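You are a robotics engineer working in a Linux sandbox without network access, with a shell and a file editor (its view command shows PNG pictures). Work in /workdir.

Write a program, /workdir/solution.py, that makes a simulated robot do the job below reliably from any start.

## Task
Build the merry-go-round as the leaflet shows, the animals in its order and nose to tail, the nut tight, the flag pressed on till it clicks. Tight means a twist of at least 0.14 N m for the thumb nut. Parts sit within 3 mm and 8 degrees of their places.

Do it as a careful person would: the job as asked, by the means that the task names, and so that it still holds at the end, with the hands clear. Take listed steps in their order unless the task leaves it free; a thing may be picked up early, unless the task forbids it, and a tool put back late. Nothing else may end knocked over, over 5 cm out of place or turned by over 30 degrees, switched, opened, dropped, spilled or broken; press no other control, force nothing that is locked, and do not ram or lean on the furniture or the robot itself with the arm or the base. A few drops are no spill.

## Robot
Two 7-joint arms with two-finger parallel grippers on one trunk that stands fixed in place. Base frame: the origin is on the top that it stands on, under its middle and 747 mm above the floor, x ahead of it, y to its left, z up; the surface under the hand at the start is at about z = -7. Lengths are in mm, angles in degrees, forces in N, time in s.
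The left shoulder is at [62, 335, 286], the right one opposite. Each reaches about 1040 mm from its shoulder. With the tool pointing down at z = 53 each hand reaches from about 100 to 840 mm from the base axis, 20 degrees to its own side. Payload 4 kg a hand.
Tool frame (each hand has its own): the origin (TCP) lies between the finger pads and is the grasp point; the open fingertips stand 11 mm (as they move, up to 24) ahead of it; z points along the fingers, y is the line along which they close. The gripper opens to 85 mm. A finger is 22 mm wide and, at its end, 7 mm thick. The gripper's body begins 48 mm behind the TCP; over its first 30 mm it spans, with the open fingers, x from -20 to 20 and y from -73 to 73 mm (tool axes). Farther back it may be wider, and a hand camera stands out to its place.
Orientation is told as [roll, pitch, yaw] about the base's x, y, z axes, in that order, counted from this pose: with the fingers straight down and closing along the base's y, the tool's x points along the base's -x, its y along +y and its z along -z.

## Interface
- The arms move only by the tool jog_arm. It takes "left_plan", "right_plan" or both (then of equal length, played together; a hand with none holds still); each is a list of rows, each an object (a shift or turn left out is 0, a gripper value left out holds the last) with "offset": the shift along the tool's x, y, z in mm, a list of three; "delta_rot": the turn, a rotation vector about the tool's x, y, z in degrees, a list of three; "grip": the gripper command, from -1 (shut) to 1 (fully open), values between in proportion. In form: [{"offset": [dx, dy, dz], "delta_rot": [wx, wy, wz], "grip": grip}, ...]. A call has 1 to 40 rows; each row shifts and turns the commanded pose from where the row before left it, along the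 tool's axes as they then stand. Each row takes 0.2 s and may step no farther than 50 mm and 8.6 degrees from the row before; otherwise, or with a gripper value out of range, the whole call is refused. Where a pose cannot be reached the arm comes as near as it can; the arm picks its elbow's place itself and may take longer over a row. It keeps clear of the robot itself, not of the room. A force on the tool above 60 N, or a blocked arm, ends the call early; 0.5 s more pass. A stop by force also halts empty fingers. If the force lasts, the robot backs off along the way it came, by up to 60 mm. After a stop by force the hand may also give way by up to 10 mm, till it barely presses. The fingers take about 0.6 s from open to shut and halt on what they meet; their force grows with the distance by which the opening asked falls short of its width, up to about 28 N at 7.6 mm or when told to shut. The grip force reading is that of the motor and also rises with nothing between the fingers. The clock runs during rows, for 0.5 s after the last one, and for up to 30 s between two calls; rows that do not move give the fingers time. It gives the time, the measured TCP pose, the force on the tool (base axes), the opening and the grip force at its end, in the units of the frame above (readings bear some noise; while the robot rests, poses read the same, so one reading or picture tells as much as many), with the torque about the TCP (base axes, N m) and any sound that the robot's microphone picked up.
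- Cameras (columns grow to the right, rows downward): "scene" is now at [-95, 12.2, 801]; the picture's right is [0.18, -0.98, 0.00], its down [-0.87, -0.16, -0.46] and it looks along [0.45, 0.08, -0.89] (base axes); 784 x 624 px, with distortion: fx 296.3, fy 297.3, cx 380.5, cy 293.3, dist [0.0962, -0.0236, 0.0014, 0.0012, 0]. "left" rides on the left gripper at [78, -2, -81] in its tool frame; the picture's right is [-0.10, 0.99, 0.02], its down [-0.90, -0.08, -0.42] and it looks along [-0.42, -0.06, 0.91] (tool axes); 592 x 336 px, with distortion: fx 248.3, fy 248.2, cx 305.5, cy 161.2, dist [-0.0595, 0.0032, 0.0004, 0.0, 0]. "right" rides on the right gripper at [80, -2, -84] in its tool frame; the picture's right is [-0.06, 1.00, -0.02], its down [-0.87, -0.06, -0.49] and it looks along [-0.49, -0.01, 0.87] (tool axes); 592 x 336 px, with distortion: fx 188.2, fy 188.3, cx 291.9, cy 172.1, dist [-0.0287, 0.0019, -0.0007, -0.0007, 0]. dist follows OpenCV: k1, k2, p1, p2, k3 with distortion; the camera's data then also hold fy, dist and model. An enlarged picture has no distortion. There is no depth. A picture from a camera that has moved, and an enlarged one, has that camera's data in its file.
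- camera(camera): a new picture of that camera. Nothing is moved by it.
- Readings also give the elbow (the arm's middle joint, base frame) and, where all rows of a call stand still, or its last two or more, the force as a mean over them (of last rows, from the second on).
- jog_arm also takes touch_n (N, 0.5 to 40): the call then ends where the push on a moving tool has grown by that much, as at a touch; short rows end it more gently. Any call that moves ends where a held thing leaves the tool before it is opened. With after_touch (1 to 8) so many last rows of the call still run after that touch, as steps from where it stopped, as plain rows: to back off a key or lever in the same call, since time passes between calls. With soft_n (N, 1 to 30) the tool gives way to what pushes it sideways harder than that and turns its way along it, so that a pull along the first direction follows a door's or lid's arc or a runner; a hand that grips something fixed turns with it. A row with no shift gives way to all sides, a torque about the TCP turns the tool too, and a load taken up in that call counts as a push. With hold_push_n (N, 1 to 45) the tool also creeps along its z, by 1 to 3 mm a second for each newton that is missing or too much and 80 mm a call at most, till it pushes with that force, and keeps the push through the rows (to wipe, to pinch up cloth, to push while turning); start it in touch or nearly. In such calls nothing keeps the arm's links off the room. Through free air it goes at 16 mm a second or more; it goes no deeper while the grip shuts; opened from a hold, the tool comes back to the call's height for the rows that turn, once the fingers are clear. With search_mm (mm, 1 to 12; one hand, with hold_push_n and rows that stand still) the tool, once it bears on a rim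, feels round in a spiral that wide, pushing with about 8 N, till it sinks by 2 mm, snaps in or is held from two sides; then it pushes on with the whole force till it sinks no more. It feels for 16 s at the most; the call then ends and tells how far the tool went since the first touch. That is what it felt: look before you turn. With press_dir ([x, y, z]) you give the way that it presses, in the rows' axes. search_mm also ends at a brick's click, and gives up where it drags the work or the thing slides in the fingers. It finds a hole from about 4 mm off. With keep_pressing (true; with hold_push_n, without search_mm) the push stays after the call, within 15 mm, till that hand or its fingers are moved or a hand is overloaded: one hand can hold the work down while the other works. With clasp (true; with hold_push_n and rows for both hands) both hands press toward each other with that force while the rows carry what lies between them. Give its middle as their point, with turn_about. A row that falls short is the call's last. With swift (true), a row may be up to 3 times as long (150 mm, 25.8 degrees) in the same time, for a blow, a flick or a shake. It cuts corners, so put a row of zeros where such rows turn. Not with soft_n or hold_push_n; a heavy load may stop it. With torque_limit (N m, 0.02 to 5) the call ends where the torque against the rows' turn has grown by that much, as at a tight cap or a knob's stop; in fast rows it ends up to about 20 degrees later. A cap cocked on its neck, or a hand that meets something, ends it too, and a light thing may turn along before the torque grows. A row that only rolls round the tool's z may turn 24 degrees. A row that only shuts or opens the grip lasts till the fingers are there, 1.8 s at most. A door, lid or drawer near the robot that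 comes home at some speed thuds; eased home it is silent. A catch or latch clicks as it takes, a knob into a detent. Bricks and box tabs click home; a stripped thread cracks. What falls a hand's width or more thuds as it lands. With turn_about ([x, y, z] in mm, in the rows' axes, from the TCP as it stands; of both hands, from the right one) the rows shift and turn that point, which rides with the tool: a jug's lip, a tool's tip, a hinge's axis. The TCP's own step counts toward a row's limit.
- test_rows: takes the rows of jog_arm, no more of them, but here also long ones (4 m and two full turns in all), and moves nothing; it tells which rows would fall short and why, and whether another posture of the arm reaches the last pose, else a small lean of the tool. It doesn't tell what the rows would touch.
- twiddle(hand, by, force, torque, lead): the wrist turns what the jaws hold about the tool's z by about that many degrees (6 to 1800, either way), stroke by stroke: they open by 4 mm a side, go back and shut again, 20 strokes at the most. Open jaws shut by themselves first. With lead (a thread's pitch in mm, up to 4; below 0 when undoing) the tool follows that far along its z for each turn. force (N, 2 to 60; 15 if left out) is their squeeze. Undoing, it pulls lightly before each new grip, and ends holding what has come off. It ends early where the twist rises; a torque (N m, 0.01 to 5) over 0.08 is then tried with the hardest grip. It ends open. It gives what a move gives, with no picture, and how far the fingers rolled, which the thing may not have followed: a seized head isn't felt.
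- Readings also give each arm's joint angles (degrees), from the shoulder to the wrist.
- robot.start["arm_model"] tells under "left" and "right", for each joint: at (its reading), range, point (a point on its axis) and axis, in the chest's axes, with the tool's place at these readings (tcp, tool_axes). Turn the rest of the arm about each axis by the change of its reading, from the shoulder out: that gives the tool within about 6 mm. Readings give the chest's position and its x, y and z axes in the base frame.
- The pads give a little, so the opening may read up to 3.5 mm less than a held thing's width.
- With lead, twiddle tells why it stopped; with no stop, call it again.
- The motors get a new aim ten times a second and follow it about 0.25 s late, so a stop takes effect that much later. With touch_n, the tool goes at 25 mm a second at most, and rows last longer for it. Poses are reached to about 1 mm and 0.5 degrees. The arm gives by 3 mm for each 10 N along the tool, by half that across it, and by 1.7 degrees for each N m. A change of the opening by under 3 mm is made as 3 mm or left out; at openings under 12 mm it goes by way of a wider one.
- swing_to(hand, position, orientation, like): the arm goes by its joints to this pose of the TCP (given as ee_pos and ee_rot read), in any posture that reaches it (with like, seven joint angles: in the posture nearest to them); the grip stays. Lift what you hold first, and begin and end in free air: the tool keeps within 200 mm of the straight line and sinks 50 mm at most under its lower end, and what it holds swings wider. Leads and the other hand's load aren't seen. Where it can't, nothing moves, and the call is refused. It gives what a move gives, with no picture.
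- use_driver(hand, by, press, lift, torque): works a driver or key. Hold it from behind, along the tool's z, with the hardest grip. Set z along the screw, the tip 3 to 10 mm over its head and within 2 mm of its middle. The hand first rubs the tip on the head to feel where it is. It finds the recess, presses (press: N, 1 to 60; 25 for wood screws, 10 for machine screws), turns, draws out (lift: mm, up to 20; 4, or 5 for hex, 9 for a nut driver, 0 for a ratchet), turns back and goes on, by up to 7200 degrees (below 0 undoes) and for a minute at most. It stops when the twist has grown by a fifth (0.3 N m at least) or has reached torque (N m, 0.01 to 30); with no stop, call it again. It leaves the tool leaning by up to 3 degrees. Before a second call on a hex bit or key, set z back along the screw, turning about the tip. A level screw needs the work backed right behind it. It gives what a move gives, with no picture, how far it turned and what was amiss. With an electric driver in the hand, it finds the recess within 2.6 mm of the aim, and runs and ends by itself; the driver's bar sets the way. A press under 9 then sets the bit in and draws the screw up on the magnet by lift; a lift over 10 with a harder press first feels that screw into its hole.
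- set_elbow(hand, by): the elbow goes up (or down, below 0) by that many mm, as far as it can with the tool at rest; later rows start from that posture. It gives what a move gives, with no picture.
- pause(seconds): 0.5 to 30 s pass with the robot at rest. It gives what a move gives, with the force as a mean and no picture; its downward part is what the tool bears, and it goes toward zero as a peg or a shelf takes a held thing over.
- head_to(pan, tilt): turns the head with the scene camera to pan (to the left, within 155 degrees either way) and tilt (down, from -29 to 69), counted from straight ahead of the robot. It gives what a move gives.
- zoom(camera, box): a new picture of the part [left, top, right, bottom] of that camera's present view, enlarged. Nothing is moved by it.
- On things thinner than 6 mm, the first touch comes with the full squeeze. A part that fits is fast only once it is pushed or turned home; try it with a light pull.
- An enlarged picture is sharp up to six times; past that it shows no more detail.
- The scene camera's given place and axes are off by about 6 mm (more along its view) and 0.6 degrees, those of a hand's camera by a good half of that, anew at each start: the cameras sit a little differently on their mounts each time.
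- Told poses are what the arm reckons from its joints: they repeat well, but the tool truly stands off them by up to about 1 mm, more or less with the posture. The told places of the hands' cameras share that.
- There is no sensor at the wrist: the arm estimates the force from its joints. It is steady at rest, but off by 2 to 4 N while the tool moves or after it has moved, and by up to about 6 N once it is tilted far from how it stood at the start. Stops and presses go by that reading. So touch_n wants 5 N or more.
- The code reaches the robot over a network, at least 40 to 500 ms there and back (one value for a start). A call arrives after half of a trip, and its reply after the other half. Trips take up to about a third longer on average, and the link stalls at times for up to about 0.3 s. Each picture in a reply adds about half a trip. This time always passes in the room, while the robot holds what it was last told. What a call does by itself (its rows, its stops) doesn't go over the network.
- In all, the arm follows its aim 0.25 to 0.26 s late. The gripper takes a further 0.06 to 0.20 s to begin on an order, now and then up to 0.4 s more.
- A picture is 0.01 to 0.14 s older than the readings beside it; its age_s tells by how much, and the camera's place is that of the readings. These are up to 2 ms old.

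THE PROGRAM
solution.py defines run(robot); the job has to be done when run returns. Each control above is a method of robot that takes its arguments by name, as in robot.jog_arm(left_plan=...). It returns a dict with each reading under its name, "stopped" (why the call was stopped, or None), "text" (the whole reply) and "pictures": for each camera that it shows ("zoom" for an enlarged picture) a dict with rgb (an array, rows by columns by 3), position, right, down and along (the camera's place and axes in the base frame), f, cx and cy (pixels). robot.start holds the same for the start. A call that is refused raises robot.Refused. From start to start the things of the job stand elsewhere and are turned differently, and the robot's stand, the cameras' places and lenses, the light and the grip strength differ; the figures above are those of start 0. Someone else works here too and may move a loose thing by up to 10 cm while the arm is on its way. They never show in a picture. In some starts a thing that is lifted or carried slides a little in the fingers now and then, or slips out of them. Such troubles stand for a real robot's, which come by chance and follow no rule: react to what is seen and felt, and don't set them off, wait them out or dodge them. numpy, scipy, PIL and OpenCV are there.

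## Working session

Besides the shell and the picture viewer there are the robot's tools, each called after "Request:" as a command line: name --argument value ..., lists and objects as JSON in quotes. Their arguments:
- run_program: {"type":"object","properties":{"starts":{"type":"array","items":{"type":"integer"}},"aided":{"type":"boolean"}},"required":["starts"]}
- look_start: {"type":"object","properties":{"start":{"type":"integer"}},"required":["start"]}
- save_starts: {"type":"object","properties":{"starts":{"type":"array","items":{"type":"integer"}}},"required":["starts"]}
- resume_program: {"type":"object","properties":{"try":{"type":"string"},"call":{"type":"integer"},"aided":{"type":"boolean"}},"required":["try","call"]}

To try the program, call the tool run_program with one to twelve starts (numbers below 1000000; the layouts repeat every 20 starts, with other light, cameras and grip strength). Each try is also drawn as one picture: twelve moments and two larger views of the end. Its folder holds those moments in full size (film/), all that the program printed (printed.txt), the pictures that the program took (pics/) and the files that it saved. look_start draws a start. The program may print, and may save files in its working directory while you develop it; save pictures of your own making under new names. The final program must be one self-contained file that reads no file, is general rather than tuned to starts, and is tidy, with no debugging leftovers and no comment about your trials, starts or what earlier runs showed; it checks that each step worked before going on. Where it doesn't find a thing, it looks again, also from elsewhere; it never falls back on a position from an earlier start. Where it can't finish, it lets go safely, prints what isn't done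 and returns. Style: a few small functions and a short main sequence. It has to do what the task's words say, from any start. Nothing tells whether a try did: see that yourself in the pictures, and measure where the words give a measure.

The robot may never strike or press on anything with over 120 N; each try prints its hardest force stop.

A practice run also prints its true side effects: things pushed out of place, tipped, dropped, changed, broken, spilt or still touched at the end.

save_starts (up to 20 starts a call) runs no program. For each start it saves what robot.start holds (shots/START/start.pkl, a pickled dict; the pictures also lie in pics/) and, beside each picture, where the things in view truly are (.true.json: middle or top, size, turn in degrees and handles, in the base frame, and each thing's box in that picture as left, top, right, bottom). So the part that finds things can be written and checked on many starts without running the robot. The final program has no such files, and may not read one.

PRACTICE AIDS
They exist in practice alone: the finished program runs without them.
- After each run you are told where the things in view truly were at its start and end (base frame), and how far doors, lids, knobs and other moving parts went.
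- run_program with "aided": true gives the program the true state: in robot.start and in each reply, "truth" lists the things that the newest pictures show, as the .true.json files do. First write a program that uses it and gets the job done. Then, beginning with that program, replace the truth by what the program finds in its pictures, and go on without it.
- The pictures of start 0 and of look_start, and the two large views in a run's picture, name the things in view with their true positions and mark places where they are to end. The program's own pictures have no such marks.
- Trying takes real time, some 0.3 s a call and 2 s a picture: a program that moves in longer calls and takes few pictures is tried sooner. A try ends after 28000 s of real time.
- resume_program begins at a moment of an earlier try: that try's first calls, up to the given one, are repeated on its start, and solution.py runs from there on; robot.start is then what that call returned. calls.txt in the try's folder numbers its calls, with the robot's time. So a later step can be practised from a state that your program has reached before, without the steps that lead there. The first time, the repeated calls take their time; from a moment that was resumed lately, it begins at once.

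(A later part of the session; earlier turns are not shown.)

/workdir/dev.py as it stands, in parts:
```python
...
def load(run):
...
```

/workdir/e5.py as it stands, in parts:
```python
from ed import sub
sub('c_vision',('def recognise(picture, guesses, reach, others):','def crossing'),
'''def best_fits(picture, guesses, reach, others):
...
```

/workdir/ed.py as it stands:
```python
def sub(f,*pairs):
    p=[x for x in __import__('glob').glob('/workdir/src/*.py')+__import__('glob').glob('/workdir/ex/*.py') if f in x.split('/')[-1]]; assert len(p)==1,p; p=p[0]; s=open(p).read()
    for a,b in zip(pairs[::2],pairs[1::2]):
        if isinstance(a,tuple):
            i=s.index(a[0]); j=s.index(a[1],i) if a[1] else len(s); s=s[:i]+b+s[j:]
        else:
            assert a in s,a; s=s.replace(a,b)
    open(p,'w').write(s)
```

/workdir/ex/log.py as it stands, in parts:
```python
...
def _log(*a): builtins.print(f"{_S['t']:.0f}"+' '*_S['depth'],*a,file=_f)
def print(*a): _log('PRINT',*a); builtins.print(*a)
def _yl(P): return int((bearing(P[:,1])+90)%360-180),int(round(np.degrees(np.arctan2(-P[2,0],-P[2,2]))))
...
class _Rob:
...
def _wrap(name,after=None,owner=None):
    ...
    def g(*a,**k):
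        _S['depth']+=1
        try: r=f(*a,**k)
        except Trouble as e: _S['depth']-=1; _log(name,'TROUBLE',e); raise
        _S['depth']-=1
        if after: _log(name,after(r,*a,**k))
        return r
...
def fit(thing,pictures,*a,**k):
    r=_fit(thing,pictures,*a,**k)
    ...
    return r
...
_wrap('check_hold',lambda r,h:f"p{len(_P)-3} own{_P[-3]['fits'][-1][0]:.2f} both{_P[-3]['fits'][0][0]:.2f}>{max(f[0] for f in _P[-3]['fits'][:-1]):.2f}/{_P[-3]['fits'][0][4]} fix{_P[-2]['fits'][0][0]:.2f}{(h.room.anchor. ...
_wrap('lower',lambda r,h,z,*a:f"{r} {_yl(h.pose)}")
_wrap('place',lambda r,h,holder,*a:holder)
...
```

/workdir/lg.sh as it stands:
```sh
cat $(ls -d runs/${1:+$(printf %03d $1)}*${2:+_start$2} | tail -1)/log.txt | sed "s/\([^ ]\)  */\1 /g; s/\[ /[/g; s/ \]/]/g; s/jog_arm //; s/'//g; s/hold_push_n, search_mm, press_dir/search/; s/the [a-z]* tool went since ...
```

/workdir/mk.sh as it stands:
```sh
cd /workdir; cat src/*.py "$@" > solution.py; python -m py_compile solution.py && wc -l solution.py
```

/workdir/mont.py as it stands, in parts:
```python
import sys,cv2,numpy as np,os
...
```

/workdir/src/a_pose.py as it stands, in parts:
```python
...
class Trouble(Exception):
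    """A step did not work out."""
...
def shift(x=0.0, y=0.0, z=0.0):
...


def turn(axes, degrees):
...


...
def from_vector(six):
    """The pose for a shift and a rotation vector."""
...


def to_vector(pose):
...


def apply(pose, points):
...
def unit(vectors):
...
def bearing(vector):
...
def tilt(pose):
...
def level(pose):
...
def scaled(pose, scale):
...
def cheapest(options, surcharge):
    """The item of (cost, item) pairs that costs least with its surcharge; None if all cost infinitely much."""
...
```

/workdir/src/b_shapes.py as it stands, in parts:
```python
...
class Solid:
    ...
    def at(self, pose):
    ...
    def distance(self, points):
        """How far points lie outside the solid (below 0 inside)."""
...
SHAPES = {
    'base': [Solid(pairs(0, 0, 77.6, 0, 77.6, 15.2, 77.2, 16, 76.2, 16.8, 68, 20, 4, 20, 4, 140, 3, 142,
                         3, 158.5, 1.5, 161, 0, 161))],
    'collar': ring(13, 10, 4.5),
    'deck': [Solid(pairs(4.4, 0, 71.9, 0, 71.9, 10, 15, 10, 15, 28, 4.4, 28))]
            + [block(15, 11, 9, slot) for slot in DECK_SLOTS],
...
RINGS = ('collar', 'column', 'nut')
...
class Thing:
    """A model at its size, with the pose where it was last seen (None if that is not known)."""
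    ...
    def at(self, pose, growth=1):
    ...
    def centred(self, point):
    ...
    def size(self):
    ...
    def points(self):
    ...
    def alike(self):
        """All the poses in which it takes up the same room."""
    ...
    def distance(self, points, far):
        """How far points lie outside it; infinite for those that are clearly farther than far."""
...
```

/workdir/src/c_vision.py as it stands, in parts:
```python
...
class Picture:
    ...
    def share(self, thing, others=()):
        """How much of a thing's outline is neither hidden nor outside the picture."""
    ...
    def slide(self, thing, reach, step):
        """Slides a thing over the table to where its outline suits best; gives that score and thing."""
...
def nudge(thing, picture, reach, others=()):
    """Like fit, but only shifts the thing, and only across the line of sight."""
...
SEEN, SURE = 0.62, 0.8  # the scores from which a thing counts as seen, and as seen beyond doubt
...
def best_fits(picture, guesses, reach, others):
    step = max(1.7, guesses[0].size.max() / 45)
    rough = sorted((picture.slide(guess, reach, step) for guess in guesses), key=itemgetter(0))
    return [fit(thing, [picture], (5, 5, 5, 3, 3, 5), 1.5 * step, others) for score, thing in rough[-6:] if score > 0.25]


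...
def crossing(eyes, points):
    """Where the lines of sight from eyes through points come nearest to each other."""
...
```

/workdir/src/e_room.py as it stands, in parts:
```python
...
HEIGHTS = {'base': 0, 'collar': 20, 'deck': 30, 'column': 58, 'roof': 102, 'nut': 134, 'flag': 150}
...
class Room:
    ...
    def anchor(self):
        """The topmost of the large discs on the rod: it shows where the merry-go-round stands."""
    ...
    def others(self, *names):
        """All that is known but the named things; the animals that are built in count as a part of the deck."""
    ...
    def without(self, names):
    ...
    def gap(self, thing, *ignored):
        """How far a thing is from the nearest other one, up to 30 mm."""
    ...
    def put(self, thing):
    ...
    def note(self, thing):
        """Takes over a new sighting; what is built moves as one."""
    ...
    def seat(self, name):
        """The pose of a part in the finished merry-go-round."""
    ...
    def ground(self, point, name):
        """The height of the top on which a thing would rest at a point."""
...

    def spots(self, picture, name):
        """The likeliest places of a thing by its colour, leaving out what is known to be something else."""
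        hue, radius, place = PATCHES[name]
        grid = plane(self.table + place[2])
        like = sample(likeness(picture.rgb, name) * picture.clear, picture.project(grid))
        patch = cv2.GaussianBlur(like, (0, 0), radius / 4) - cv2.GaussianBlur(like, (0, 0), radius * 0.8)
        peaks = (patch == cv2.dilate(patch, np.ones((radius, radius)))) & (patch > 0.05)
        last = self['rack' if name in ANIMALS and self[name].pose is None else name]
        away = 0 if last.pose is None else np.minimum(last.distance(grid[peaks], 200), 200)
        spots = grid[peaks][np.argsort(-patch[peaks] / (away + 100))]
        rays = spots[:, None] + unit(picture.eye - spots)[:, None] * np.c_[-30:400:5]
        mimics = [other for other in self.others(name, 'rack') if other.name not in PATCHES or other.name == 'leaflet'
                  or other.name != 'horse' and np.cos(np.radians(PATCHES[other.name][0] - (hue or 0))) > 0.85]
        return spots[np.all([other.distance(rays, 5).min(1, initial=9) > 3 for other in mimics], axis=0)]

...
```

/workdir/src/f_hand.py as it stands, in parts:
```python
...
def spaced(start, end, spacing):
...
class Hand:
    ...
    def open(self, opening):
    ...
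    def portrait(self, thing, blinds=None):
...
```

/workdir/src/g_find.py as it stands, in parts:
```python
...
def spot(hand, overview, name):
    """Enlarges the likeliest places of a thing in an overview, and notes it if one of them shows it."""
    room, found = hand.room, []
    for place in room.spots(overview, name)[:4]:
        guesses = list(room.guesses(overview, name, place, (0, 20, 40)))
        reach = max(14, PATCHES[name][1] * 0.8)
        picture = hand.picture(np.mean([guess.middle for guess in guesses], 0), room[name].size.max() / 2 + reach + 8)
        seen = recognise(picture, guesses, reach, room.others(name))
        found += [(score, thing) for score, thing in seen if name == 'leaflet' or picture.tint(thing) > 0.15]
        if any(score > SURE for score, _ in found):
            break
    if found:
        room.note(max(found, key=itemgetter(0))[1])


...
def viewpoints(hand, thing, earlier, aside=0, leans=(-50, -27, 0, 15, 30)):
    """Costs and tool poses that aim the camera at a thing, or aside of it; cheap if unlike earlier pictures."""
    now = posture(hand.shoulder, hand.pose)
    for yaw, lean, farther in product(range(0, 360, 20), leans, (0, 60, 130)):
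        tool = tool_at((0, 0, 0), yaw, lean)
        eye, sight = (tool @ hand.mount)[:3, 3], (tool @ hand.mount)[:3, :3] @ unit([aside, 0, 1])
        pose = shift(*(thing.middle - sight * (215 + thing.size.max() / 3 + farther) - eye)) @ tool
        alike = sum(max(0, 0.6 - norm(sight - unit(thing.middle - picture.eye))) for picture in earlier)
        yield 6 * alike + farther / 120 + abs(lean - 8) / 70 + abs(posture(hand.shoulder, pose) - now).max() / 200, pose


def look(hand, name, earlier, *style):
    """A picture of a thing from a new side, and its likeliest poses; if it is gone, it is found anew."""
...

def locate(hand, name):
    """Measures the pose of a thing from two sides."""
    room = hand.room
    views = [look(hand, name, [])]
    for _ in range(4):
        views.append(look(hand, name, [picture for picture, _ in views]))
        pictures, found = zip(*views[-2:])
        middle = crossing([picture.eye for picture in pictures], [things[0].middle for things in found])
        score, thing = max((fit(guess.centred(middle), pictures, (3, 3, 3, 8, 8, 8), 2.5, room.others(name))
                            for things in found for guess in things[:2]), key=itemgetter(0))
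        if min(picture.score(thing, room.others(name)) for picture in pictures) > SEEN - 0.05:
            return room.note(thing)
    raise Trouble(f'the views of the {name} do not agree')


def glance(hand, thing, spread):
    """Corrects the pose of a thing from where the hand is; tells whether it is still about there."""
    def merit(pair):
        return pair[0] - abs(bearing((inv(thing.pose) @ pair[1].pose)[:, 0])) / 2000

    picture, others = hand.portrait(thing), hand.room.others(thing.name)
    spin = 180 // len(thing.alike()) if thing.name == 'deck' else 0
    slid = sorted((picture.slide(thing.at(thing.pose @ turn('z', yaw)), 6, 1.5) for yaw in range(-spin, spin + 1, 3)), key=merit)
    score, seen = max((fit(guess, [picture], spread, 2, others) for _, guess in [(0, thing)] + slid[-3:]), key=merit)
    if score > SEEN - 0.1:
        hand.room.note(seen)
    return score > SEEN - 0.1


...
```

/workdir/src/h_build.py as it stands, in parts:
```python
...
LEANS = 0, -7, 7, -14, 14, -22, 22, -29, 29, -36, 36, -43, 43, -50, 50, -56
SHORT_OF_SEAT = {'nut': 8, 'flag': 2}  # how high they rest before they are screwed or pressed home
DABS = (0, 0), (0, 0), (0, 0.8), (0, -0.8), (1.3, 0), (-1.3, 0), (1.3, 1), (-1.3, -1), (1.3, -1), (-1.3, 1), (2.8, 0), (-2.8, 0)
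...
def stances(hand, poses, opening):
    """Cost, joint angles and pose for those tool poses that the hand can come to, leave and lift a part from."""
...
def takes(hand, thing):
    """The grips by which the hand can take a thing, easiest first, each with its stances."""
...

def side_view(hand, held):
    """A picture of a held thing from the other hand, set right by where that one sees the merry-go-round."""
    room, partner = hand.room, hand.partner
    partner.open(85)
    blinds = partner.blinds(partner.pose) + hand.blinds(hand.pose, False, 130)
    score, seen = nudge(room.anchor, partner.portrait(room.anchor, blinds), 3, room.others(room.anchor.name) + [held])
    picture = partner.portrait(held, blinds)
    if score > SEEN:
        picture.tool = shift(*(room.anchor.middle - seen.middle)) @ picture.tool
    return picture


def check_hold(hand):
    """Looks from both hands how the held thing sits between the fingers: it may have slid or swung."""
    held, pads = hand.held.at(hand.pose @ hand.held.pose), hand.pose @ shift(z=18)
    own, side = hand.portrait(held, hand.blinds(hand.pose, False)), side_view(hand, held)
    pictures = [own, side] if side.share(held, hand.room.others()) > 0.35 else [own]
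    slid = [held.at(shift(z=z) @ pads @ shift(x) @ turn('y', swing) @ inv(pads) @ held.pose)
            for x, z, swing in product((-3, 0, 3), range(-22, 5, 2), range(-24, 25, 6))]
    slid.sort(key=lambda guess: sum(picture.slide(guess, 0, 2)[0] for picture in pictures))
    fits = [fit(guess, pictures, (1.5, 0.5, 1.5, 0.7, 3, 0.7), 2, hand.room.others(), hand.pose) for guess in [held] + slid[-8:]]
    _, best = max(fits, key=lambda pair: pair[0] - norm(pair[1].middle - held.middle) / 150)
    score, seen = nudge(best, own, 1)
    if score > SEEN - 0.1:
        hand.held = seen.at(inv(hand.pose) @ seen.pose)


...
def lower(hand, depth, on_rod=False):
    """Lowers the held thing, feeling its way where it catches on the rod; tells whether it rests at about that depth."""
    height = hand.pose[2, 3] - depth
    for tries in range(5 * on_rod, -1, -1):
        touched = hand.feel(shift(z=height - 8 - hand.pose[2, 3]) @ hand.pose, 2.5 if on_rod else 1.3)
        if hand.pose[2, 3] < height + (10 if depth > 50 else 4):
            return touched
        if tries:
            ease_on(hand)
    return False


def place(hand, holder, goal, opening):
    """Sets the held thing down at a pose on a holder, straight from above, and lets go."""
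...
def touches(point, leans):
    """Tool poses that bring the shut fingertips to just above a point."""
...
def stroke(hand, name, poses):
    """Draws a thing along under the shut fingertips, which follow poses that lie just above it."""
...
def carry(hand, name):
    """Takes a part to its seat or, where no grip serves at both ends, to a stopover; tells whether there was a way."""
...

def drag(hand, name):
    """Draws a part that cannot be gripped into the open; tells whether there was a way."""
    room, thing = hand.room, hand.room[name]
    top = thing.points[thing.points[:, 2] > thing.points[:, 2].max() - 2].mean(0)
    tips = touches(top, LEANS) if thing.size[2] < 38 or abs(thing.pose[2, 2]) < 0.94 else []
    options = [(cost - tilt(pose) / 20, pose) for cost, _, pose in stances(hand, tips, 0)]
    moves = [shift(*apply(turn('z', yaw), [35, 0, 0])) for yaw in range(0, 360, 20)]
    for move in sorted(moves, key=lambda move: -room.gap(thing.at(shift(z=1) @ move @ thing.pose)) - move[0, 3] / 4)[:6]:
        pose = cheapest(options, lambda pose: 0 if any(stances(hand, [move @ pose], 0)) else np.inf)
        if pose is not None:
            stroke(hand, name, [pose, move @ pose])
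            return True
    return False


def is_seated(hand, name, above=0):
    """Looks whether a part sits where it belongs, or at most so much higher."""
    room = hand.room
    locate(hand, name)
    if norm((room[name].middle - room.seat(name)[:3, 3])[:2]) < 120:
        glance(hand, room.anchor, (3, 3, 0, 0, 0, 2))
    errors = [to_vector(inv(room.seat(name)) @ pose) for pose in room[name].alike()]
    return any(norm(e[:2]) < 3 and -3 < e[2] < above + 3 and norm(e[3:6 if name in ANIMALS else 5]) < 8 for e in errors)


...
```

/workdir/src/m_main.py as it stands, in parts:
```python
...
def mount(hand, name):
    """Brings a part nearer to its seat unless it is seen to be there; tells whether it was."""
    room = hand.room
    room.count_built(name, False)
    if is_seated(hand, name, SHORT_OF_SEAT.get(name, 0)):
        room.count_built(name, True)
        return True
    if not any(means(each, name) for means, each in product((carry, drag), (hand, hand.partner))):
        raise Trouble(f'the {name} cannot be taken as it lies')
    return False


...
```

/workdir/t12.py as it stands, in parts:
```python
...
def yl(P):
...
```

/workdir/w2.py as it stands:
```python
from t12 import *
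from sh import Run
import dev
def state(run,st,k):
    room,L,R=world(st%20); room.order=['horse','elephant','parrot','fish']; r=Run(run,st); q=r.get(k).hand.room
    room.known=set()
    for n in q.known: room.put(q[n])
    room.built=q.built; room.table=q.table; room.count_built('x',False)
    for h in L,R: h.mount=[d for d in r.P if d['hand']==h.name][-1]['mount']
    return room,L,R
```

```bash
cd /workdir && X="set_elbow\|swing_to" bash lg.sh 37 18 | awk '$1>150 && $1<400' | cut -c1-200; python sh.py 4 37:18 34 50 51 52 57 58 67 68
```

```text
153 look base (79, -40) p28 0.91 [269.2 45.2 69.2] y0 t0.1 err[-0.8 -1.8 0.2] y-91 t0
153 calibrate left s=0.974 table -9.7 [270.3 45.8 68.7] y0 t0.0 err[0.3 -1.2 -0.3] y-91 t0
162 spot r deck p30 0.93 [384.2 241 9.1] y-2 t0.4 err[2.2 -0 -3.9] y-92 t0
162 spot r roof p32 0.50 NO
162 spot r rack p33 0.84 [298.1 -202.6 -3] y5 t0.7 err[2.1 -1.6 -1] y-85 t0
162 spot r column p34 0.97 [263.7 -165.3 20.5] y1 t1.6 err[-0.3 -0.3 -5.5] y-76 t0
162 spot r elephant p35 0.85 [325.6 -99 23.3] y-176 t0.4 err[2.6 -3 0.3] y-175 t0
162 spot r parrot p36 0.93 [344.7 -299.6 19.5] y-179 t4.4 err[0.7 -0.6 -5.5] y-175 t0
162 spot r fish p37 0.89 [332.7 -165.2 22.4] y-175 t0.5 err[1.7 -1.2 -2.6] y-175 t0
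162 spot r horse p40 0.85 [339.9 -233.4 25.6] y3 t0.2 err[1.9 -2.4 -0.4] y3 t0
162 spot r collar p41 0.97 [233 -177.4 6.4] y0 t0.3 err[1 -1.4 -3.6] y-71 t0
162 spot r nut p42 0.50 NO
162 spot r flag p45 0.51 [397.9 -393.3 -3.2] y44 t95.8 err[1.9 -2.3 -1.2] y44 t96
203 spot l roof p47 0.98 [350.4 405 13.8] y0 t0.2 err[0.4 0 -1.2] y-13 t0
203 spot l nut p48 0.97 [121 -141.2 -2.9] y-0 t0.3 err[0 -2.2 0.1] y12 t0
213 look collar (159, 15) p49 0.96 [232.4 -177.9 8.8] y-1 t0.4 err[0.4 -1.9 -1.2] y-71 t0
219 look collar (-99, 15) p50 0.93 [234.2 -175.4 8.9] y-0 t0.1 err[2.2 0.6 -1.1] y-71 t0
225 look collar (-19, 0) p51 0.93 [232.9 -174.5 9.2] y-0 t0.2 err[0.9 1.5 -0.8] y-71 t0
225 locate collar p51 0.72 [233.3 -174.7 8.4] y-0 t6.0 err[1.3 1.3 -1.6] y-71 t0
225 is_seated collar False [-37.3 -220.1 -6.3 5 3.2 5.4]
241 glance collar True p52 0.75 d[-0.4 -1.8 0] y-0.3
247 #141 [touch_n] [228.9 -173.9 42.8] F [-0.4 -2 0.5] w 0.0 
249 #142 [touch_n] [229.1 -173.3 40.1] F [0.5 -1.5 2.5] w 0.0 : TOUCH
252 #143 [hold_push_n, press_dir] [255.8 -194.8 39.9] F [-1.9 0.9 6.6] w 0.0 
253 stroke collar right (-140, 14) (-140, 14) 2
253 drag collar True (-140, 14)
256 look collar (-99, 15) p53 0.94 [250 -187.2 9.7] y-30 t0.6 err[2 0.8 -0.3] y-70 t0
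262 look collar (179, 15) p54 0.93 [249.3 -172.3 7.7] y-0 t2.0 err[1.3 15.7 -2.3] y-70 t0
270 look collar (80, 0) p55 0.96 [247.4 -189 9.6] y0 t0.3 err[-0.6 -1 -0.4] y-70 t0
277 look collar (119, 30) p56 0.94 [246.5 -188.8 8.2] y-1 t0.2 err[-1.5 -0.8 -1.8] y-70 t0
277 locate collar p56 0.86 [247.4 -188.7 8.8] y-2 t0.6 err[-0.6 -0.7 -1.2] y-70 t0
277 is_seated collar False [-22.9 -234.5 -5.9 0.5 -0.3 8]
294 #164 [] [261.4 -166.5 66.6] F [0.1 -1 1.3] w 56.0 stops so far: 1, the hardest at 66 N : the force on the tool passed its limit at 66 N (the readings are from after the stop)
294 travel TROUBLE the right hand was stopped on its way
294 pick TROUBLE the right hand was stopped on its way
294 PRINT Trying again: the right hand was stopped on its way.
299 spot r collar p62 0.54 [227.5 -165.7 7.8] y-1 t0.1 err[0.5 -1.7 -2.2] y-73 t0
324 spot r collar p65 0.97 [228.1 -165 6.7] y-1 t0.6 err[1.1 -1 -3.3] y-73 t0
333 look collar (-40, 0) p66 0.92 [227.8 -163.1 8.8] y0 t0.3 err[0.8 0.9 -1.2] y-73 t0
339 look collar (-139, 15) p67 0.81 [242 -164.1 19.2] y-0 t1.7 err[15 -0.1 9.2] y-73 t0
342 look collar (-80, 30) p68 0.93 [229.2 -163.5 8.6] y-1 t0.3 err[2.2 0.5 -1.4] y-73 t0
342 locate collar p68 0.71 [230.2 -173.8 -0] y0 t3.9 err[3.2 -9.8 -10] y-73 t0
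342 is_seated collar False [-40 -220 -14.7 -3.8 -0.9 7.7]
357 glance collar False p69 0.07 d[0 0 0] y0.1
357 stroke TROUBLE the collar is no longer where it was
357 drag TROUBLE the collar is no longer where it was
357 PRINT Trying again: the collar is no longer where it was.
364 look collar (-100, 15) p70 0.93 [228 -163.7 8.6] y0 t0.3 err[1 0.3 -1.4] y-73 t0
370 look collar (140, 15) p71 0.97 [226.9 -165.6 8.7] y0 t0.3 err[-0.1 -1.6 -1.3] y-73 t0
374 look collar (-159, 15) p72 0.79 [235.1 -158.7 14.9] y-0 t0.9 err[8.1 5.3 4.9] y-73 t0
383 look collar (-20, 0) p73 0.94 [227.5 -163 9.1] y1 t0.3 err[0.5 1 -0.9] y-73 t0
389 look collar (-79, 30) p74 0.93 [228.9 -163.1 8.6] y2 t0.2 err[1.9 0.9 -1.4] y-73 t0
389 locate TROUBLE the views of the collar do not agree
389 is_seated TROUBLE the views of the collar do not agree
389 PRINT Trying again: the views of the collar do not agree.
396 look collar (-140, 15) p75 0.81 [240 -165.9 16] y2 t0.1 err[13 -1.9 6] y-73 t0
399 look collar (-80, 15) p76 0.95 [229.2 -162 9.3] y3 t0.3 err[2.2 2 -0.7] y-73 t0
```

View /workdir/v/a.png

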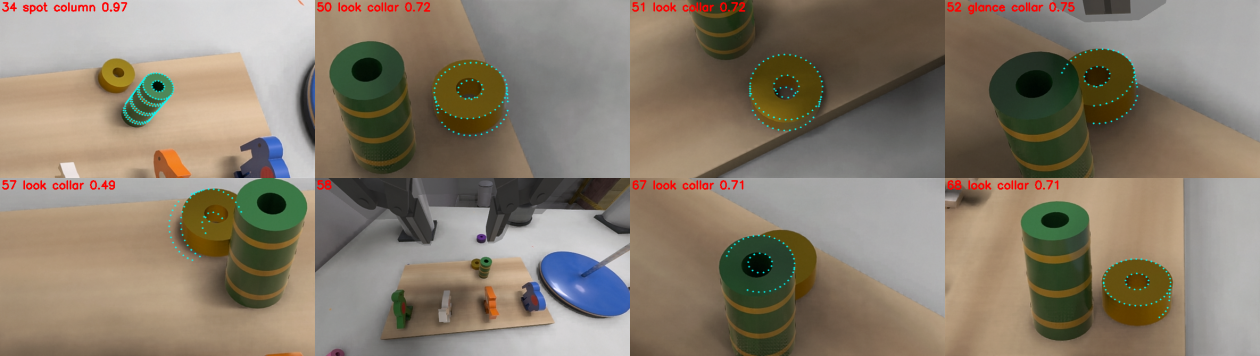

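```bash
cd /workdir && cat dev.py | head -30; cat > st2.py <<'E'
from dev import *
for f in sum([sorted(glob.glob(f'runs/{int(r):03d}_start*/log.pkl')) for r in sys.argv[1:]],[]):
    P=pickle.load(open(f,'rb')); out=f.split('/')[1]+' '
    for hand in 'right','left':
        E=[];Y=[]
        for d in P:
            if d['hand']!=hand or d['stack'][-1]!='look' or not d['fits']: continue
            if 'calibrate' in d['stack']: Y.append(int((bearing(d['tool'][:,1])+90)%360-180)); continue
            s,n,sc,pose,k=max([x for x in d['fits'] if x[4]==1],key=lambda x:x[0])
            if n=='deck' or n not in d['truth'] or s<.8: continue
            t=Thing(n,sc,pose); C=inv(d['tool']@d['mount']); a=apply(C,t.middle); b=apply(C,d['truth'][n]['centre'])
            E.append((a[:2]/a[2]-b[:2]/b[2])*b[2])
        if E: E=np.array(E); out+=f"{hand[0]} n{len(E)} {np.median(E,0).round(1)} sd{(1.48*np.median(abs(E-np.median(E,0)),0)).round(1)} "+(f"{Y} " if hand=='right' else '')
    print(out)
E
python st2.py 37 32
```

```text
import pickle,glob,time,sys
for f in sorted(glob.glob('/workdir/src/*.py')): exec(compile(open(f).read(),f,'exec'))
from mont import mont
np.set_printoptions(precision=2,suppress=True,linewidth=200)
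class H: pass
def load(run):
    L=pickle.load(open(run+'/log.pkl','rb')); meta=L[0]; hands={}
    for n in ('left','right'):
        h=hands[n]=H(); h.name=n; h.mount=meta['mount'][n]; h.mount[:3,:3]=Rotation.from_matrix(h.mount[:3,:3]).as_matrix(); h.told=h.mount
        h.grey=np.median([p for p in L[1:] if p['hand']==n and p['tag']=='wide'][-1]['rgb'][:200,150:450].reshape(-1,3),0)
    P=[]
    for p in L[1:]:
        h=hands[p['hand']]; h.pose,h.opening=p['tool'],p['w']; q=Picture(h,p); q.tag=p['tag']; q.raw=p['rgb']; P.append(q)
    return meta['truth'],hands,P
RUNS=sorted(glob.glob('/workdir/runs/01[67]_*'),key=lambda r:int(r.split('start')[1]))
def draw(p,*things,others=(),k=1):
    im=np.uint8(np.clip(p.rgb[...,::-1]*140*(.6+.4*p.clear[...,None])+30*(1-p.clear[...,None]),0,255)); im=cv2.resize(im,None,fx=k,fy=k,interpolation=cv2.INTER_CUBIC)
    for t in things:
        for u in p.outline(t,others)[1]: cv2.circle(im,tuple(np.int32(((u+.5)*k-.5)*8)),8,(255,255,0),-1,cv2.LINE_AA,3)
    return np.ascontiguousarray(im[::-1,::-1])
def profile(pairs_,reach=1.0):
    """per-circle offsets of lathe vertices"""
    acc={}
    for p,t,*o in pairs_:
        _,pts,pix,n=p.match(t,reach,*o); n=unit(n); pr=lambda q:p.project(apply(t.pose,q*t.scale)); u=pr(pts)
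        e=((pix-u)*n).sum(1); jr=((pr(pts+unit(pts*[1,1,0]))-u)*n).sum(1); jz=((pr(pts+[0,0,1])-u)*n).sum(1); k=p.sharpness(t)
        for q,a,b,c in zip(pts,jr,jz,e):
            key=complex(round(np.hypot(*q[:2]),2),round(q[2],2))
            if abs(t.solids[0].outline-key).min()<.02: acc.setdefault(key,[]).append((a/k,b/k,c/k))
    for key,v in sorted(acc.items(),key=lambda kv:(kv[0].imag,kv[0].real)):
037_start10 r n45 [ 0.2 -0.1] sd[0.4 0.4] [180, -59, 19, -19, -20, -19, -39, 0] l n4 [-0.3  0.4] sd[0.3 0.5] 
037_start11 r n40 [-0.1  0. ] sd[0.4 0.4] [-159, -20, -140, -20, 0, -80, 159, 0] l n6 [ 0.1 -0.6] sd[0.2 0.5] 
037_start12 r n16 [-0.1  0. ] sd[0.4 0.2] [-179, -60, 19, -60, -59, -79, -99, -20] 
037_start14 r n28 [0.5 1.3] sd[0.5 0.4] [-179, -59, 20, -20, 0, -20, -20, 0] 
037_start16 r n46 [ 0.2 -0.1] sd[0.4 0.7] [159, -60, 0, -40, 20, -80, -159, -19] l n2 [-0.2 -0.6] sd[0.  0.1] 
037_start17 r n42 [-0.1 -0.1] sd[0.3 0.5] [-179, -60, 19, -20, 39, -39, -99, -59] l n2 [0.3 0.6] sd[0.6 0.2] 
037_start18 r n26 [ 1.6 -1.5] sd[0.7 0.6] [179, -40, 19, -59, -40, -79, -59, -20] 
037_start2 r n46 [0.1 0.4] sd[0.4 0.5] [-160, -20, 0, 0, 0, -60, -140, -20] l n4 [-0.2 -0.3] sd[0.2 0.2] 
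037_start8 r n40 [0.1 0.2] sd[0.3 0.4] [-159, -39, 19, 0, 0, -19, -19, -19] l n2 [ 0.2 -0.4] sd[0.1 0. ] 
037_start9 r n16 [-0.9  0.8] sd[0.7 0.7] [179, -59, 19, -19, -60, -80, -40, -59] 
032_start0 r n42 [-0.6  0.6] sd[0.3 0.3] [-179, -60, 20, -20, -40, -39, -20, 0] l n2 [ 0.  -0.3] sd[0.1 0.1] 
032_start1 r n47 [-0.2  0.2] sd[0.5 0.5] [-160, -40, 20, 0, -20, -19, -20, 19] l n2 [-0.4  0.7] sd[0.5 0.1] 
032_start19 r n23 [0.2 0. ] sd[0.3 0.4] [-159, -40, 0, 0, -20, -19, -40, -19] 
032_start2 
032_start3 r n53 [0.1 0.4] sd[0.4 0.3] [-180, -59, 20, 0, -59, -80, 159, -39] l n2 [-0.5 -0. ] sd[0.2 0.3] 
032_start5 r n41 [0.3 0.1] sd[0.5 0.4] [-120, -120, 20, 0, -59, -40, 0, -19] l n2 [-0.2 -0.3] sd[0.1 0.2] 
032_start6 r n39 [0.1 0.2] sd[0.4 0.4] [-179, -19, 59, -20, -159, -60, 140, 0, 20, -80] l n2 [-0.4 -0.2] sd[0.2 0.3] 
032_start7 r n25 [-0.2 -0.1] sd[0.5 0.2] [-159, -20, 0, 0, 0, -60, -139, -20, -19, -59, -179, 0, -19, -40, 0, -19, 40, -59, -160] 
```

```bash
cd /workdir && cat > st3.py <<'E'
from dev import *
for a in sys.argv[1:]:
    r,s=a.split(':'); P=pickle.load(open(f'runs/{int(r):03d}_start{s}/log.pkl','rb')); hand='right'
    D=[d for d in P if d['hand']==hand]; told=D[0]['mount']; cal=D[-1]['mount']; print(a,'cal-told',to_vector(inv(told)@cal))
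    rows=[]
    for d in D:
        F=[x for x in d['fits'] if x[4]==1]
        if not F or 'check_hold' in d['stack']: continue
        s,n,sc,pose,k=max(F,key=lambda x:x[0])
        if n in('deck','leaflet','rack') or n not in d['truth'] or s<.8: continue
        t=Thing(n,sc,pose); a_=apply(inv(d['tool']@d['mount']),t.middle); rows.append((d,n,a_,np.array(d['truth'][n]['centre'])))
    def res(v,pr=False):
        out=[]
        for d,n,a_,c in rows:
            b=apply(inv(d['tool']@told@from_vector(v)),c); e=(a_[:2]/a_[2]-b[:2]/b[2])*b[2]; out+=list(e)
            if pr and n=='base': print('  ',d['k'],n,d['stack'][-1],b.round(),e.round(1))
        return np.r_[out,v/[3,3,5,.35,.35,.35]*.5]
    v=least_squares(res,np.zeros(6),loss='soft_l1').x; print('  best',v,'rms',np.std(res(v)[:-6]).round(2),'cal rms',np.std(res(to_vector(inv(told)@cal))[:-6]).round(2))
    if a=='37:18': res(v,True)
E
python st3.py 37:18 37:14 37:9 32:0 37:10 37:11
```

```text
37:18 cal-told [-0.7  -2.38  0.93  0.05 -0.25 -0.15]
  best [-1.17 -2.39  1.63 -0.21 -0.43 -0.25] rms 3.07 cal rms 3.31
   5 base spot [-153.   83.  418.] [-0.6  0.6]
   6 base look [-141.   -1.  241.] [ 0.4 -0.1]
   7 base look [-131.   -6.  239.] [-1.5  0.8]
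   8 base look [140. -12. 230.] [-1.3  0.9]
   9 base look [141.   4. 237.] [-1.8  0.2]
   10 base look [-126.   -7.  236.] [-1.3  1. ]
   11 base look [-137.   10.  237.] [-2.   0.9]
   12 base look [133.  -9. 232.] [0.2 0.7]
   13 base look [140.  12. 235.] [-1.9  0.3]
37:14 cal-told [ 0.36 -1.3  -4.48  0.32  0.13  0.36]
  best [ 0.3  -1.91 -4.21  0.41  0.09  0.43] rms 0.82 cal rms 0.94
37:9 cal-told [-0.6   2.5  -1.56  0.    0.06 -0.02]
  best [ 0.66  1.72 -1.95  0.02 -0.09 -0.  ] rms 0.66 cal rms 1.0
32:0 cal-told [ 2.11  0.71  5.63 -0.12  0.09  0.31]
  best [ 3.09  0.49  5.62 -0.05 -0.02  0.35] rms 0.45 cal rms 0.72
37:10 cal-told [-1.05  1.64  5.12 -0.11  0.34 -0.29]
  best [-1.14  1.69  5.42 -0.13  0.34 -0.29] rms 0.42 cal rms 0.44
37:11 cal-told [-1.51 -1.88 -3.87 -0.3  -0.32  0.06]
  best [-1.23 -2.09 -3.22 -0.35 -0.39  0.02] rms 0.38 cal rms 0.41
```

```bash
cd /workdir && cp -r src src_bak_ctx10 && grep -h "is_seated \(flag\|nut\) True" runs/03[27]_*/log.txt runs/029_*/log.txt | sed 's/  */ /g; s/\[ /[/' | awk '{print $3,$7}' | sort | uniq | tr '\n' ';' | cut -c1-900; cat > e1.py <<'E'
from ed import sub
sub('c_vision',
"""    return [fit(thing, [picture], (5, 5, 5, 3, 3, 5), 1.5 * step, others) for score, thing in rough[-6:] if score > 0.25]
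""",
"""    spread = (5, 5, 0, 0, 0, 5) if guesses[0].name == 'rack' else (5, 5, 5, 3, 3, 5)
    return [fit(thing, [picture], spread, 1.5 * step, others) for score, thing in rough[-6:] if score > 0.25]
""")
sub('e_room',
"""    def spots(self, picture, name):
""",
'''    def settled(self, thing, eye):
        """A sighting rid of a tilt too slight to be seen, and drawn out of its ground along the line of sight."""
        if tilt(thing.pose) * thing.size.max() < 190:
            thing = thing.at(level(thing.pose)).centred(thing.middle)
        bottom, sight = thing.pose[2, 3] if tilt(thing.pose) < 10 else thing.points[:, 2].min(), unit(eye - thing.middle)
        sunk = (self.ground(thing.middle, thing.name) - bottom) / sight[2]
        return thing.centred(thing.middle + sight * sunk) if 0 < sunk < 9 and thing.name != 'leaflet' else thing

    def spots(self, picture, name):
''')
sub('g_find',
"""    for place in room.spots(overview, name)[:4]:
        guesses = list(room.guesses(overview, name, place, (0, 20, 40)))
""",
"""    hunches = [list(room.guesses(overview, name, place, (0, 20, 40))) for place in room.spots(overview, name)[:4]]
    if name in HEIGHTS and room[name].pose is not None:  # it may have slipped down the rod
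        hunches.append([room[name].at(room.seat(name) @ turn('z', bearing(room[name].pose[:, 0])))])
    for guesses in hunches:
""",
"        room.note(max(found, key=itemgetter(0))[1])\n",
"        room.note(room.settled(max(found, key=itemgetter(0))[1], overview.eye))\n",
"""        alike = sum(max(0, 0.6 - norm(sight - unit(thing.middle - picture.eye))) for picture in earlier)
        yield 6 * alike + farther""",
"""        alike = sum(6 * max(0, 0.6 - norm(sight - unit(thing.middle - picture.eye))) + 0.4 * pose[:3, 1] @ picture.tool[:3, 1]
                    for picture in earlier)
        yield alike + farther""",
("def locate(", "def glance("),
'''def locate(hand, name):
    """Measures the pose of a thing from two sides."""
    room, views = hand.room, []
    for _ in range(5):
        views.insert(0, look(hand, name, [picture for picture, _ in views]))
        for view in views[1:]:
            pictures, found = zip(view, views[0])
            eyes = [picture.eye for picture in pictures]
            middle = crossing(eyes, [things[0].middle for things in found])
            _, thing = max((fit(guess.centred(middle), pictures, (3, 3, 3, 8, 8, 8), 2.5, room.others(name))
                            for things in found for guess in things[:2]), key=itemgetter(0))
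            if min(picture.score(thing, room.others(name)) for picture in pictures) > SEEN - 0.05:
                return room.note(room.settled(thing, np.mean(eyes, 0)))
    raise Trouble(f'the views of the {name} do not agree')


''')
sub('h_build',
"SHORT_OF_SEAT = {'nut': 8, 'flag': 2}", "SHORT_OF_SEAT = {'nut': 11, 'flag': 3}",
("def side_view(", "    slid = [held.at"),
'''def side_views(hand, held):
    """The other hand's picture of a held thing, if it has a good one, set right by where it sees the merry-go-round."""
    room, partner = hand.room, hand.partner
    partner.open(85)
    blinds = partner.blinds(partner.pose) + hand.blinds(hand.pose, False, 130)
    bearings, picture = partner.portrait(room.anchor, blinds), partner.portrait(held, blinds)
    score, seen = nudge(bearings.slide(room.anchor, 10, 2)[1], bearings, 3, room.others(room.anchor.name) + [held])
    picture.tool = shift(*(room.anchor.middle - seen.middle)) @ picture.tool
    return [picture] if score > SEEN and picture.share(held, room.others()) > 0.35 else []


def check_hold(hand):
    """Looks from both hands how the held thing sits between the fingers: it may have slid or swung."""
    held, pads = hand.held.at(hand.pose @ hand.held.pose), hand.pose @ shift(z=18)
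    own = hand.portrait(held, hand.blinds(hand.pose, False))
    pictures = [own] + side_views(hand, held)
''',
"(10 if depth > 50 else 4)", "(10 if depth > 50 else 3.5)",
("def drag(", "def is_seated("),
'''def drag(hand, name):
    """Draws a part to where there are more ways to grip it; tells whether there was such a place."""
    room, thing = hand.room, hand.room[name]
    top = thing.points[thing.points[:, 2] > thing.points[:, 2].max() - 2].mean(0)
    tips = touches(top, LEANS) if thing.size[2] < 38 or abs(thing.pose[2, 2]) < 0.94 else []
    options = [(cost - tilt(pose) / 20, pose) for cost, _, pose in stances(hand, tips, 0)]
    with room.without([name]):
        strokes = [(len(takes(hand, thing)), None)]
        for length, yaw in product((30, 60, 100, 150), range(0, 360, 30)):
            moves = [shift(*apply(turn('z', yaw), [part, 0, 0])) for part in spaced(15, length, 15)]
            moved = thing.at(moves[-1] @ thing.pose)
            fall = room.ground(thing.middle, name) - room.ground(apply(scaled(moves[-1], 1.2), thing.middle), name)
            if min(room.gap(thing.at(shift(z=3) @ move @ thing.pose)) for move in moves) > 0:
                pose = cheapest(options, lambda pose: sum(next(stances(hand, [move @ pose], 0), [np.inf])[0] for move in moves[::-3]))
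                if pose is not None:
                    strokes.append((len(takes(hand, moved)) / (1 + length / 200 + abs(fall) / 5), [pose, moves[-1] @ pose]))
    _, poses = max(strokes, key=itemgetter(0))
    if poses:
        stroke(hand, name, poses)
    return bool(poses)


''')
sub('m_main',
"""    if not any(means(each, name)""",
"""    for other in room.others(name, 'rack', 'leaflet', *room.built):
        if other.name in SHAPES and other.distance(room[name].points, 30).min() < 30:
            locate(hand, other.name)
    if not any(means(each, name)""")
sub('log.py', """_wrap('lower',lambda r,h,z,*a:f"{r} {_yl(h.pose)}")""",
'''_low=lower
def lower(h,z,*a):
    z0=h.pose[2,3]; r=_low(h,z,*a); _log(' lower',h.held.name,r,_yl(h.pose),f'short {h.pose[2,3]-z0+z:.1f}'); return r''')
E
python e1.py && bash mk.sh ex/log.py; cat t34.py
```

```text
flag -0.1;flag 0.4;flag 0.6;flag 0.9;flag 1.;flag 1.3;flag 1.4;flag 1.5;flag 1.7;flag 1.8;flag 1.9;flag 2.;flag 2.6;flag 3.2;nut 0.2;nut 0.5;nut 0.7;nut 0.9;nut 1.;nut 1.1;nut 1.4;nut 1.7;nut 1.9;nut 2.2;nut 2.3;nut 7.8;nut 7.9;nut 8.1;nut 8.2;nut 8.3;nut 8.4;nut 8.6;nut 9.5;nut 9.7;nut 9.9;
1526 solution.py
from w2 import *
run,st,k=map(int,sys.argv[1:4]); n=sys.argv[4]
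room,L,R=state(run,st,k); t=room[n]; print(t.middle,t.scale,room['base'].middle,{m:room[m].middle.round().tolist() for m in room.known if norm(room[m].middle-t.middle)<130})
seats=t.at(room.seat(n)).alike()
for h in R,L:
    t0=time.time(); O=takes(h,t); print(h.name,'picks',time.time()-t0,sorted((yl(o[4][0][2])[1],len(o[4])) for o in O if o[3]-o[2]>10))
    with room.without([n]): print(' places',sorted((yl(seats[0]@g)[1],len(S),sum(h.crowding([s[2]],w)<np.inf for s in S).item()) for c,g,w,op,P in grips(t) if P and op-w>10 for S in [list(stances(h,[s@g for s in seats],op))] if S))
```

```bash
cd /workdir && python - <<'E'
from ed import sub
sub('e_room',"""        return thing.centred(thing.middle + sight * sunk) if 0 < sunk < 9 and thing.name != 'leaflet' else thing
""","""        return thing.centred(thing.middle + sight * sunk * (0 < sunk < 9 and thing.name not in ('leaflet', *self.built)))
""")
E
cat > t40.py <<'E'
from w2 import *
import t12
run,st,k=map(int,sys.argv[1:4]); n=sys.argv[4]
room,L,R=state(run,st,k); t=room[n]; print(t.middle,tilt(t.pose),room['base'].middle,room['rack'].middle)
rk=room['rack']; room.put(rk.at(shift(z=room.table-rk.pose[2,3])@level(rk.pose)))
t=room.settled(t,t.middle+[0,0,200]); room.put(t); print(t.middle)
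G=drag.__globals__; G['stroke']=lambda h,n,P:print('STROKE',h.name,yl(P[0]),(P[1]-P[0])[:3,3])
for h in R,L:
    t0=time.time(); print(h.name,len(takes(h,t)),drag(h,n),time.time()-t0)
E
bash lg.sh 37 12 | grep -E "locate|stroke|pick|PRINT" | head -8 | cut -c1-150
(python t40.py 37 14 119 parrot > /tmp/a1 2>&1 & python t40.py 37 12 52 collar > /tmp/a2 2>&1 & python t40.py 37 18 52 collar > /tmp/a3 2>&1 & wait); cat /tmp/a1 /tmp/a2 /tmp/a3; nproc
```

```text
235 locate collar p48 0.94 [418.9 -119.4 14] y-34 t179.9 err[-0.1 -0.4 -1] y6 t0
272 stroke collar right (-100, 0) (-100, 0) 2
287 locate collar p54 0.95 [446.5 -97.8 -0.2] y-0 t0.2 err[0.5 0.2 -0.2] y2 t0
287 PRINT Trying again: the collar cannot be taken as it lies.
316 locate collar p56 0.94 [446.3 -98.6 1.3] y4 t0.4 err[0.3 -0.6 1.3] y2 t0
316 PRINT Trying again: the collar cannot be taken as it lies.
341 locate collar p58 0.95 [446.5 -97.7 0.2] y1 t0.1 err[0.5 0.3 0.2] y2 t0
341 PRINT Trying again: the collar cannot be taken as it lies.
[108.53 -14.34  -4.97] 90.26982243390879 [242.95  64.86  69.71] [ 283.13 -190.86   -2.07]
[108.53 -14.34  -2.89]
STROKE right (-180, 29) [ 30.   -51.96   0.  ]
right 0 True 21.54040551185608
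STROKE left (-180, 29) [ 30.   -51.96   0.  ]
left 0 True 20.201769828796387
[ 419.   -119.     15.36] 8.537736462515939e-07 [280.02  71.02  80.92] [ 349.2  -185.96    0.99]
[ 419.   -119.     15.36]
right 15 False 96.65799927711487
left 10 False 50.448246240615845
[ 233.32 -174.66    8.37] 5.96098712381121 [270.32  45.82  68.73] [ 298.07 -202.63   -2.96]
[ 233.32 -174.66    8.8 ]
STROKE right (-160, 22) [ 0. 30.  0.]
right 24 True 92.72603297233582
STROKE left (-140, 29) [ 0. 60.  0.]
left 6 True 74.04149580001831
2
```

```bash
cd /workdir && python - <<'E'
from ed import sub
sub('e_room',"""        if tilt(thing.pose) * thing.size.max() < 190:
""","""        if thing.name in RINGS:
            thing = thing.at(thing.alike()[0])
        if tilt(thing.pose) * thing.size.max() < 190:
""")
E
cat > t41.py <<'E'
from w2 import *
run,st,k=map(int,sys.argv[1:4]); n=sys.argv[4]
room,L,R=state(run,st,k); t=room[n]
rk=room['rack']; room.put(rk.at(shift(z=room.table-rk.pose[2,3])@level(rk.pose)))
t=room.settled(t,t.middle+[0,0,200]); room.put(t); print(t.middle,tilt(t.pose))
G=drag.__globals__; G['pick']=lambda h,n,p,*a:print('PICK',h.name,yl(p),a); G['place']=lambda h,holder,g,o:print('PLACE',holder,g[:3,3])
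t0=time.time(); print(carry(R,n),time.time()-t0)
E
(python t41.py 37 12 52 collar > /tmp/a2 2>&1 & python t41.py 37 18 52 collar > /tmp/a3 2>&1 & wait); cat /tmp/a2 /tmp/a3; bash mk.sh ex/log.py
```

```text
[ 419.   -119.     15.36] 0.0
PICK right (100, -14) (27.857142857142858, 41.85714285714286)
PLACE rack [ 343.88 -186.05    9.64]
True 14.97109079360962
[ 233.32 -174.66    8.8 ] 0.0
PICK right (-160, 36) (np.float64(25.322396565689875), np.float64(39.32239656568987))
PLACE base [270.32  45.82   9.81]
True 4.26676607131958
1528 solution.py
```

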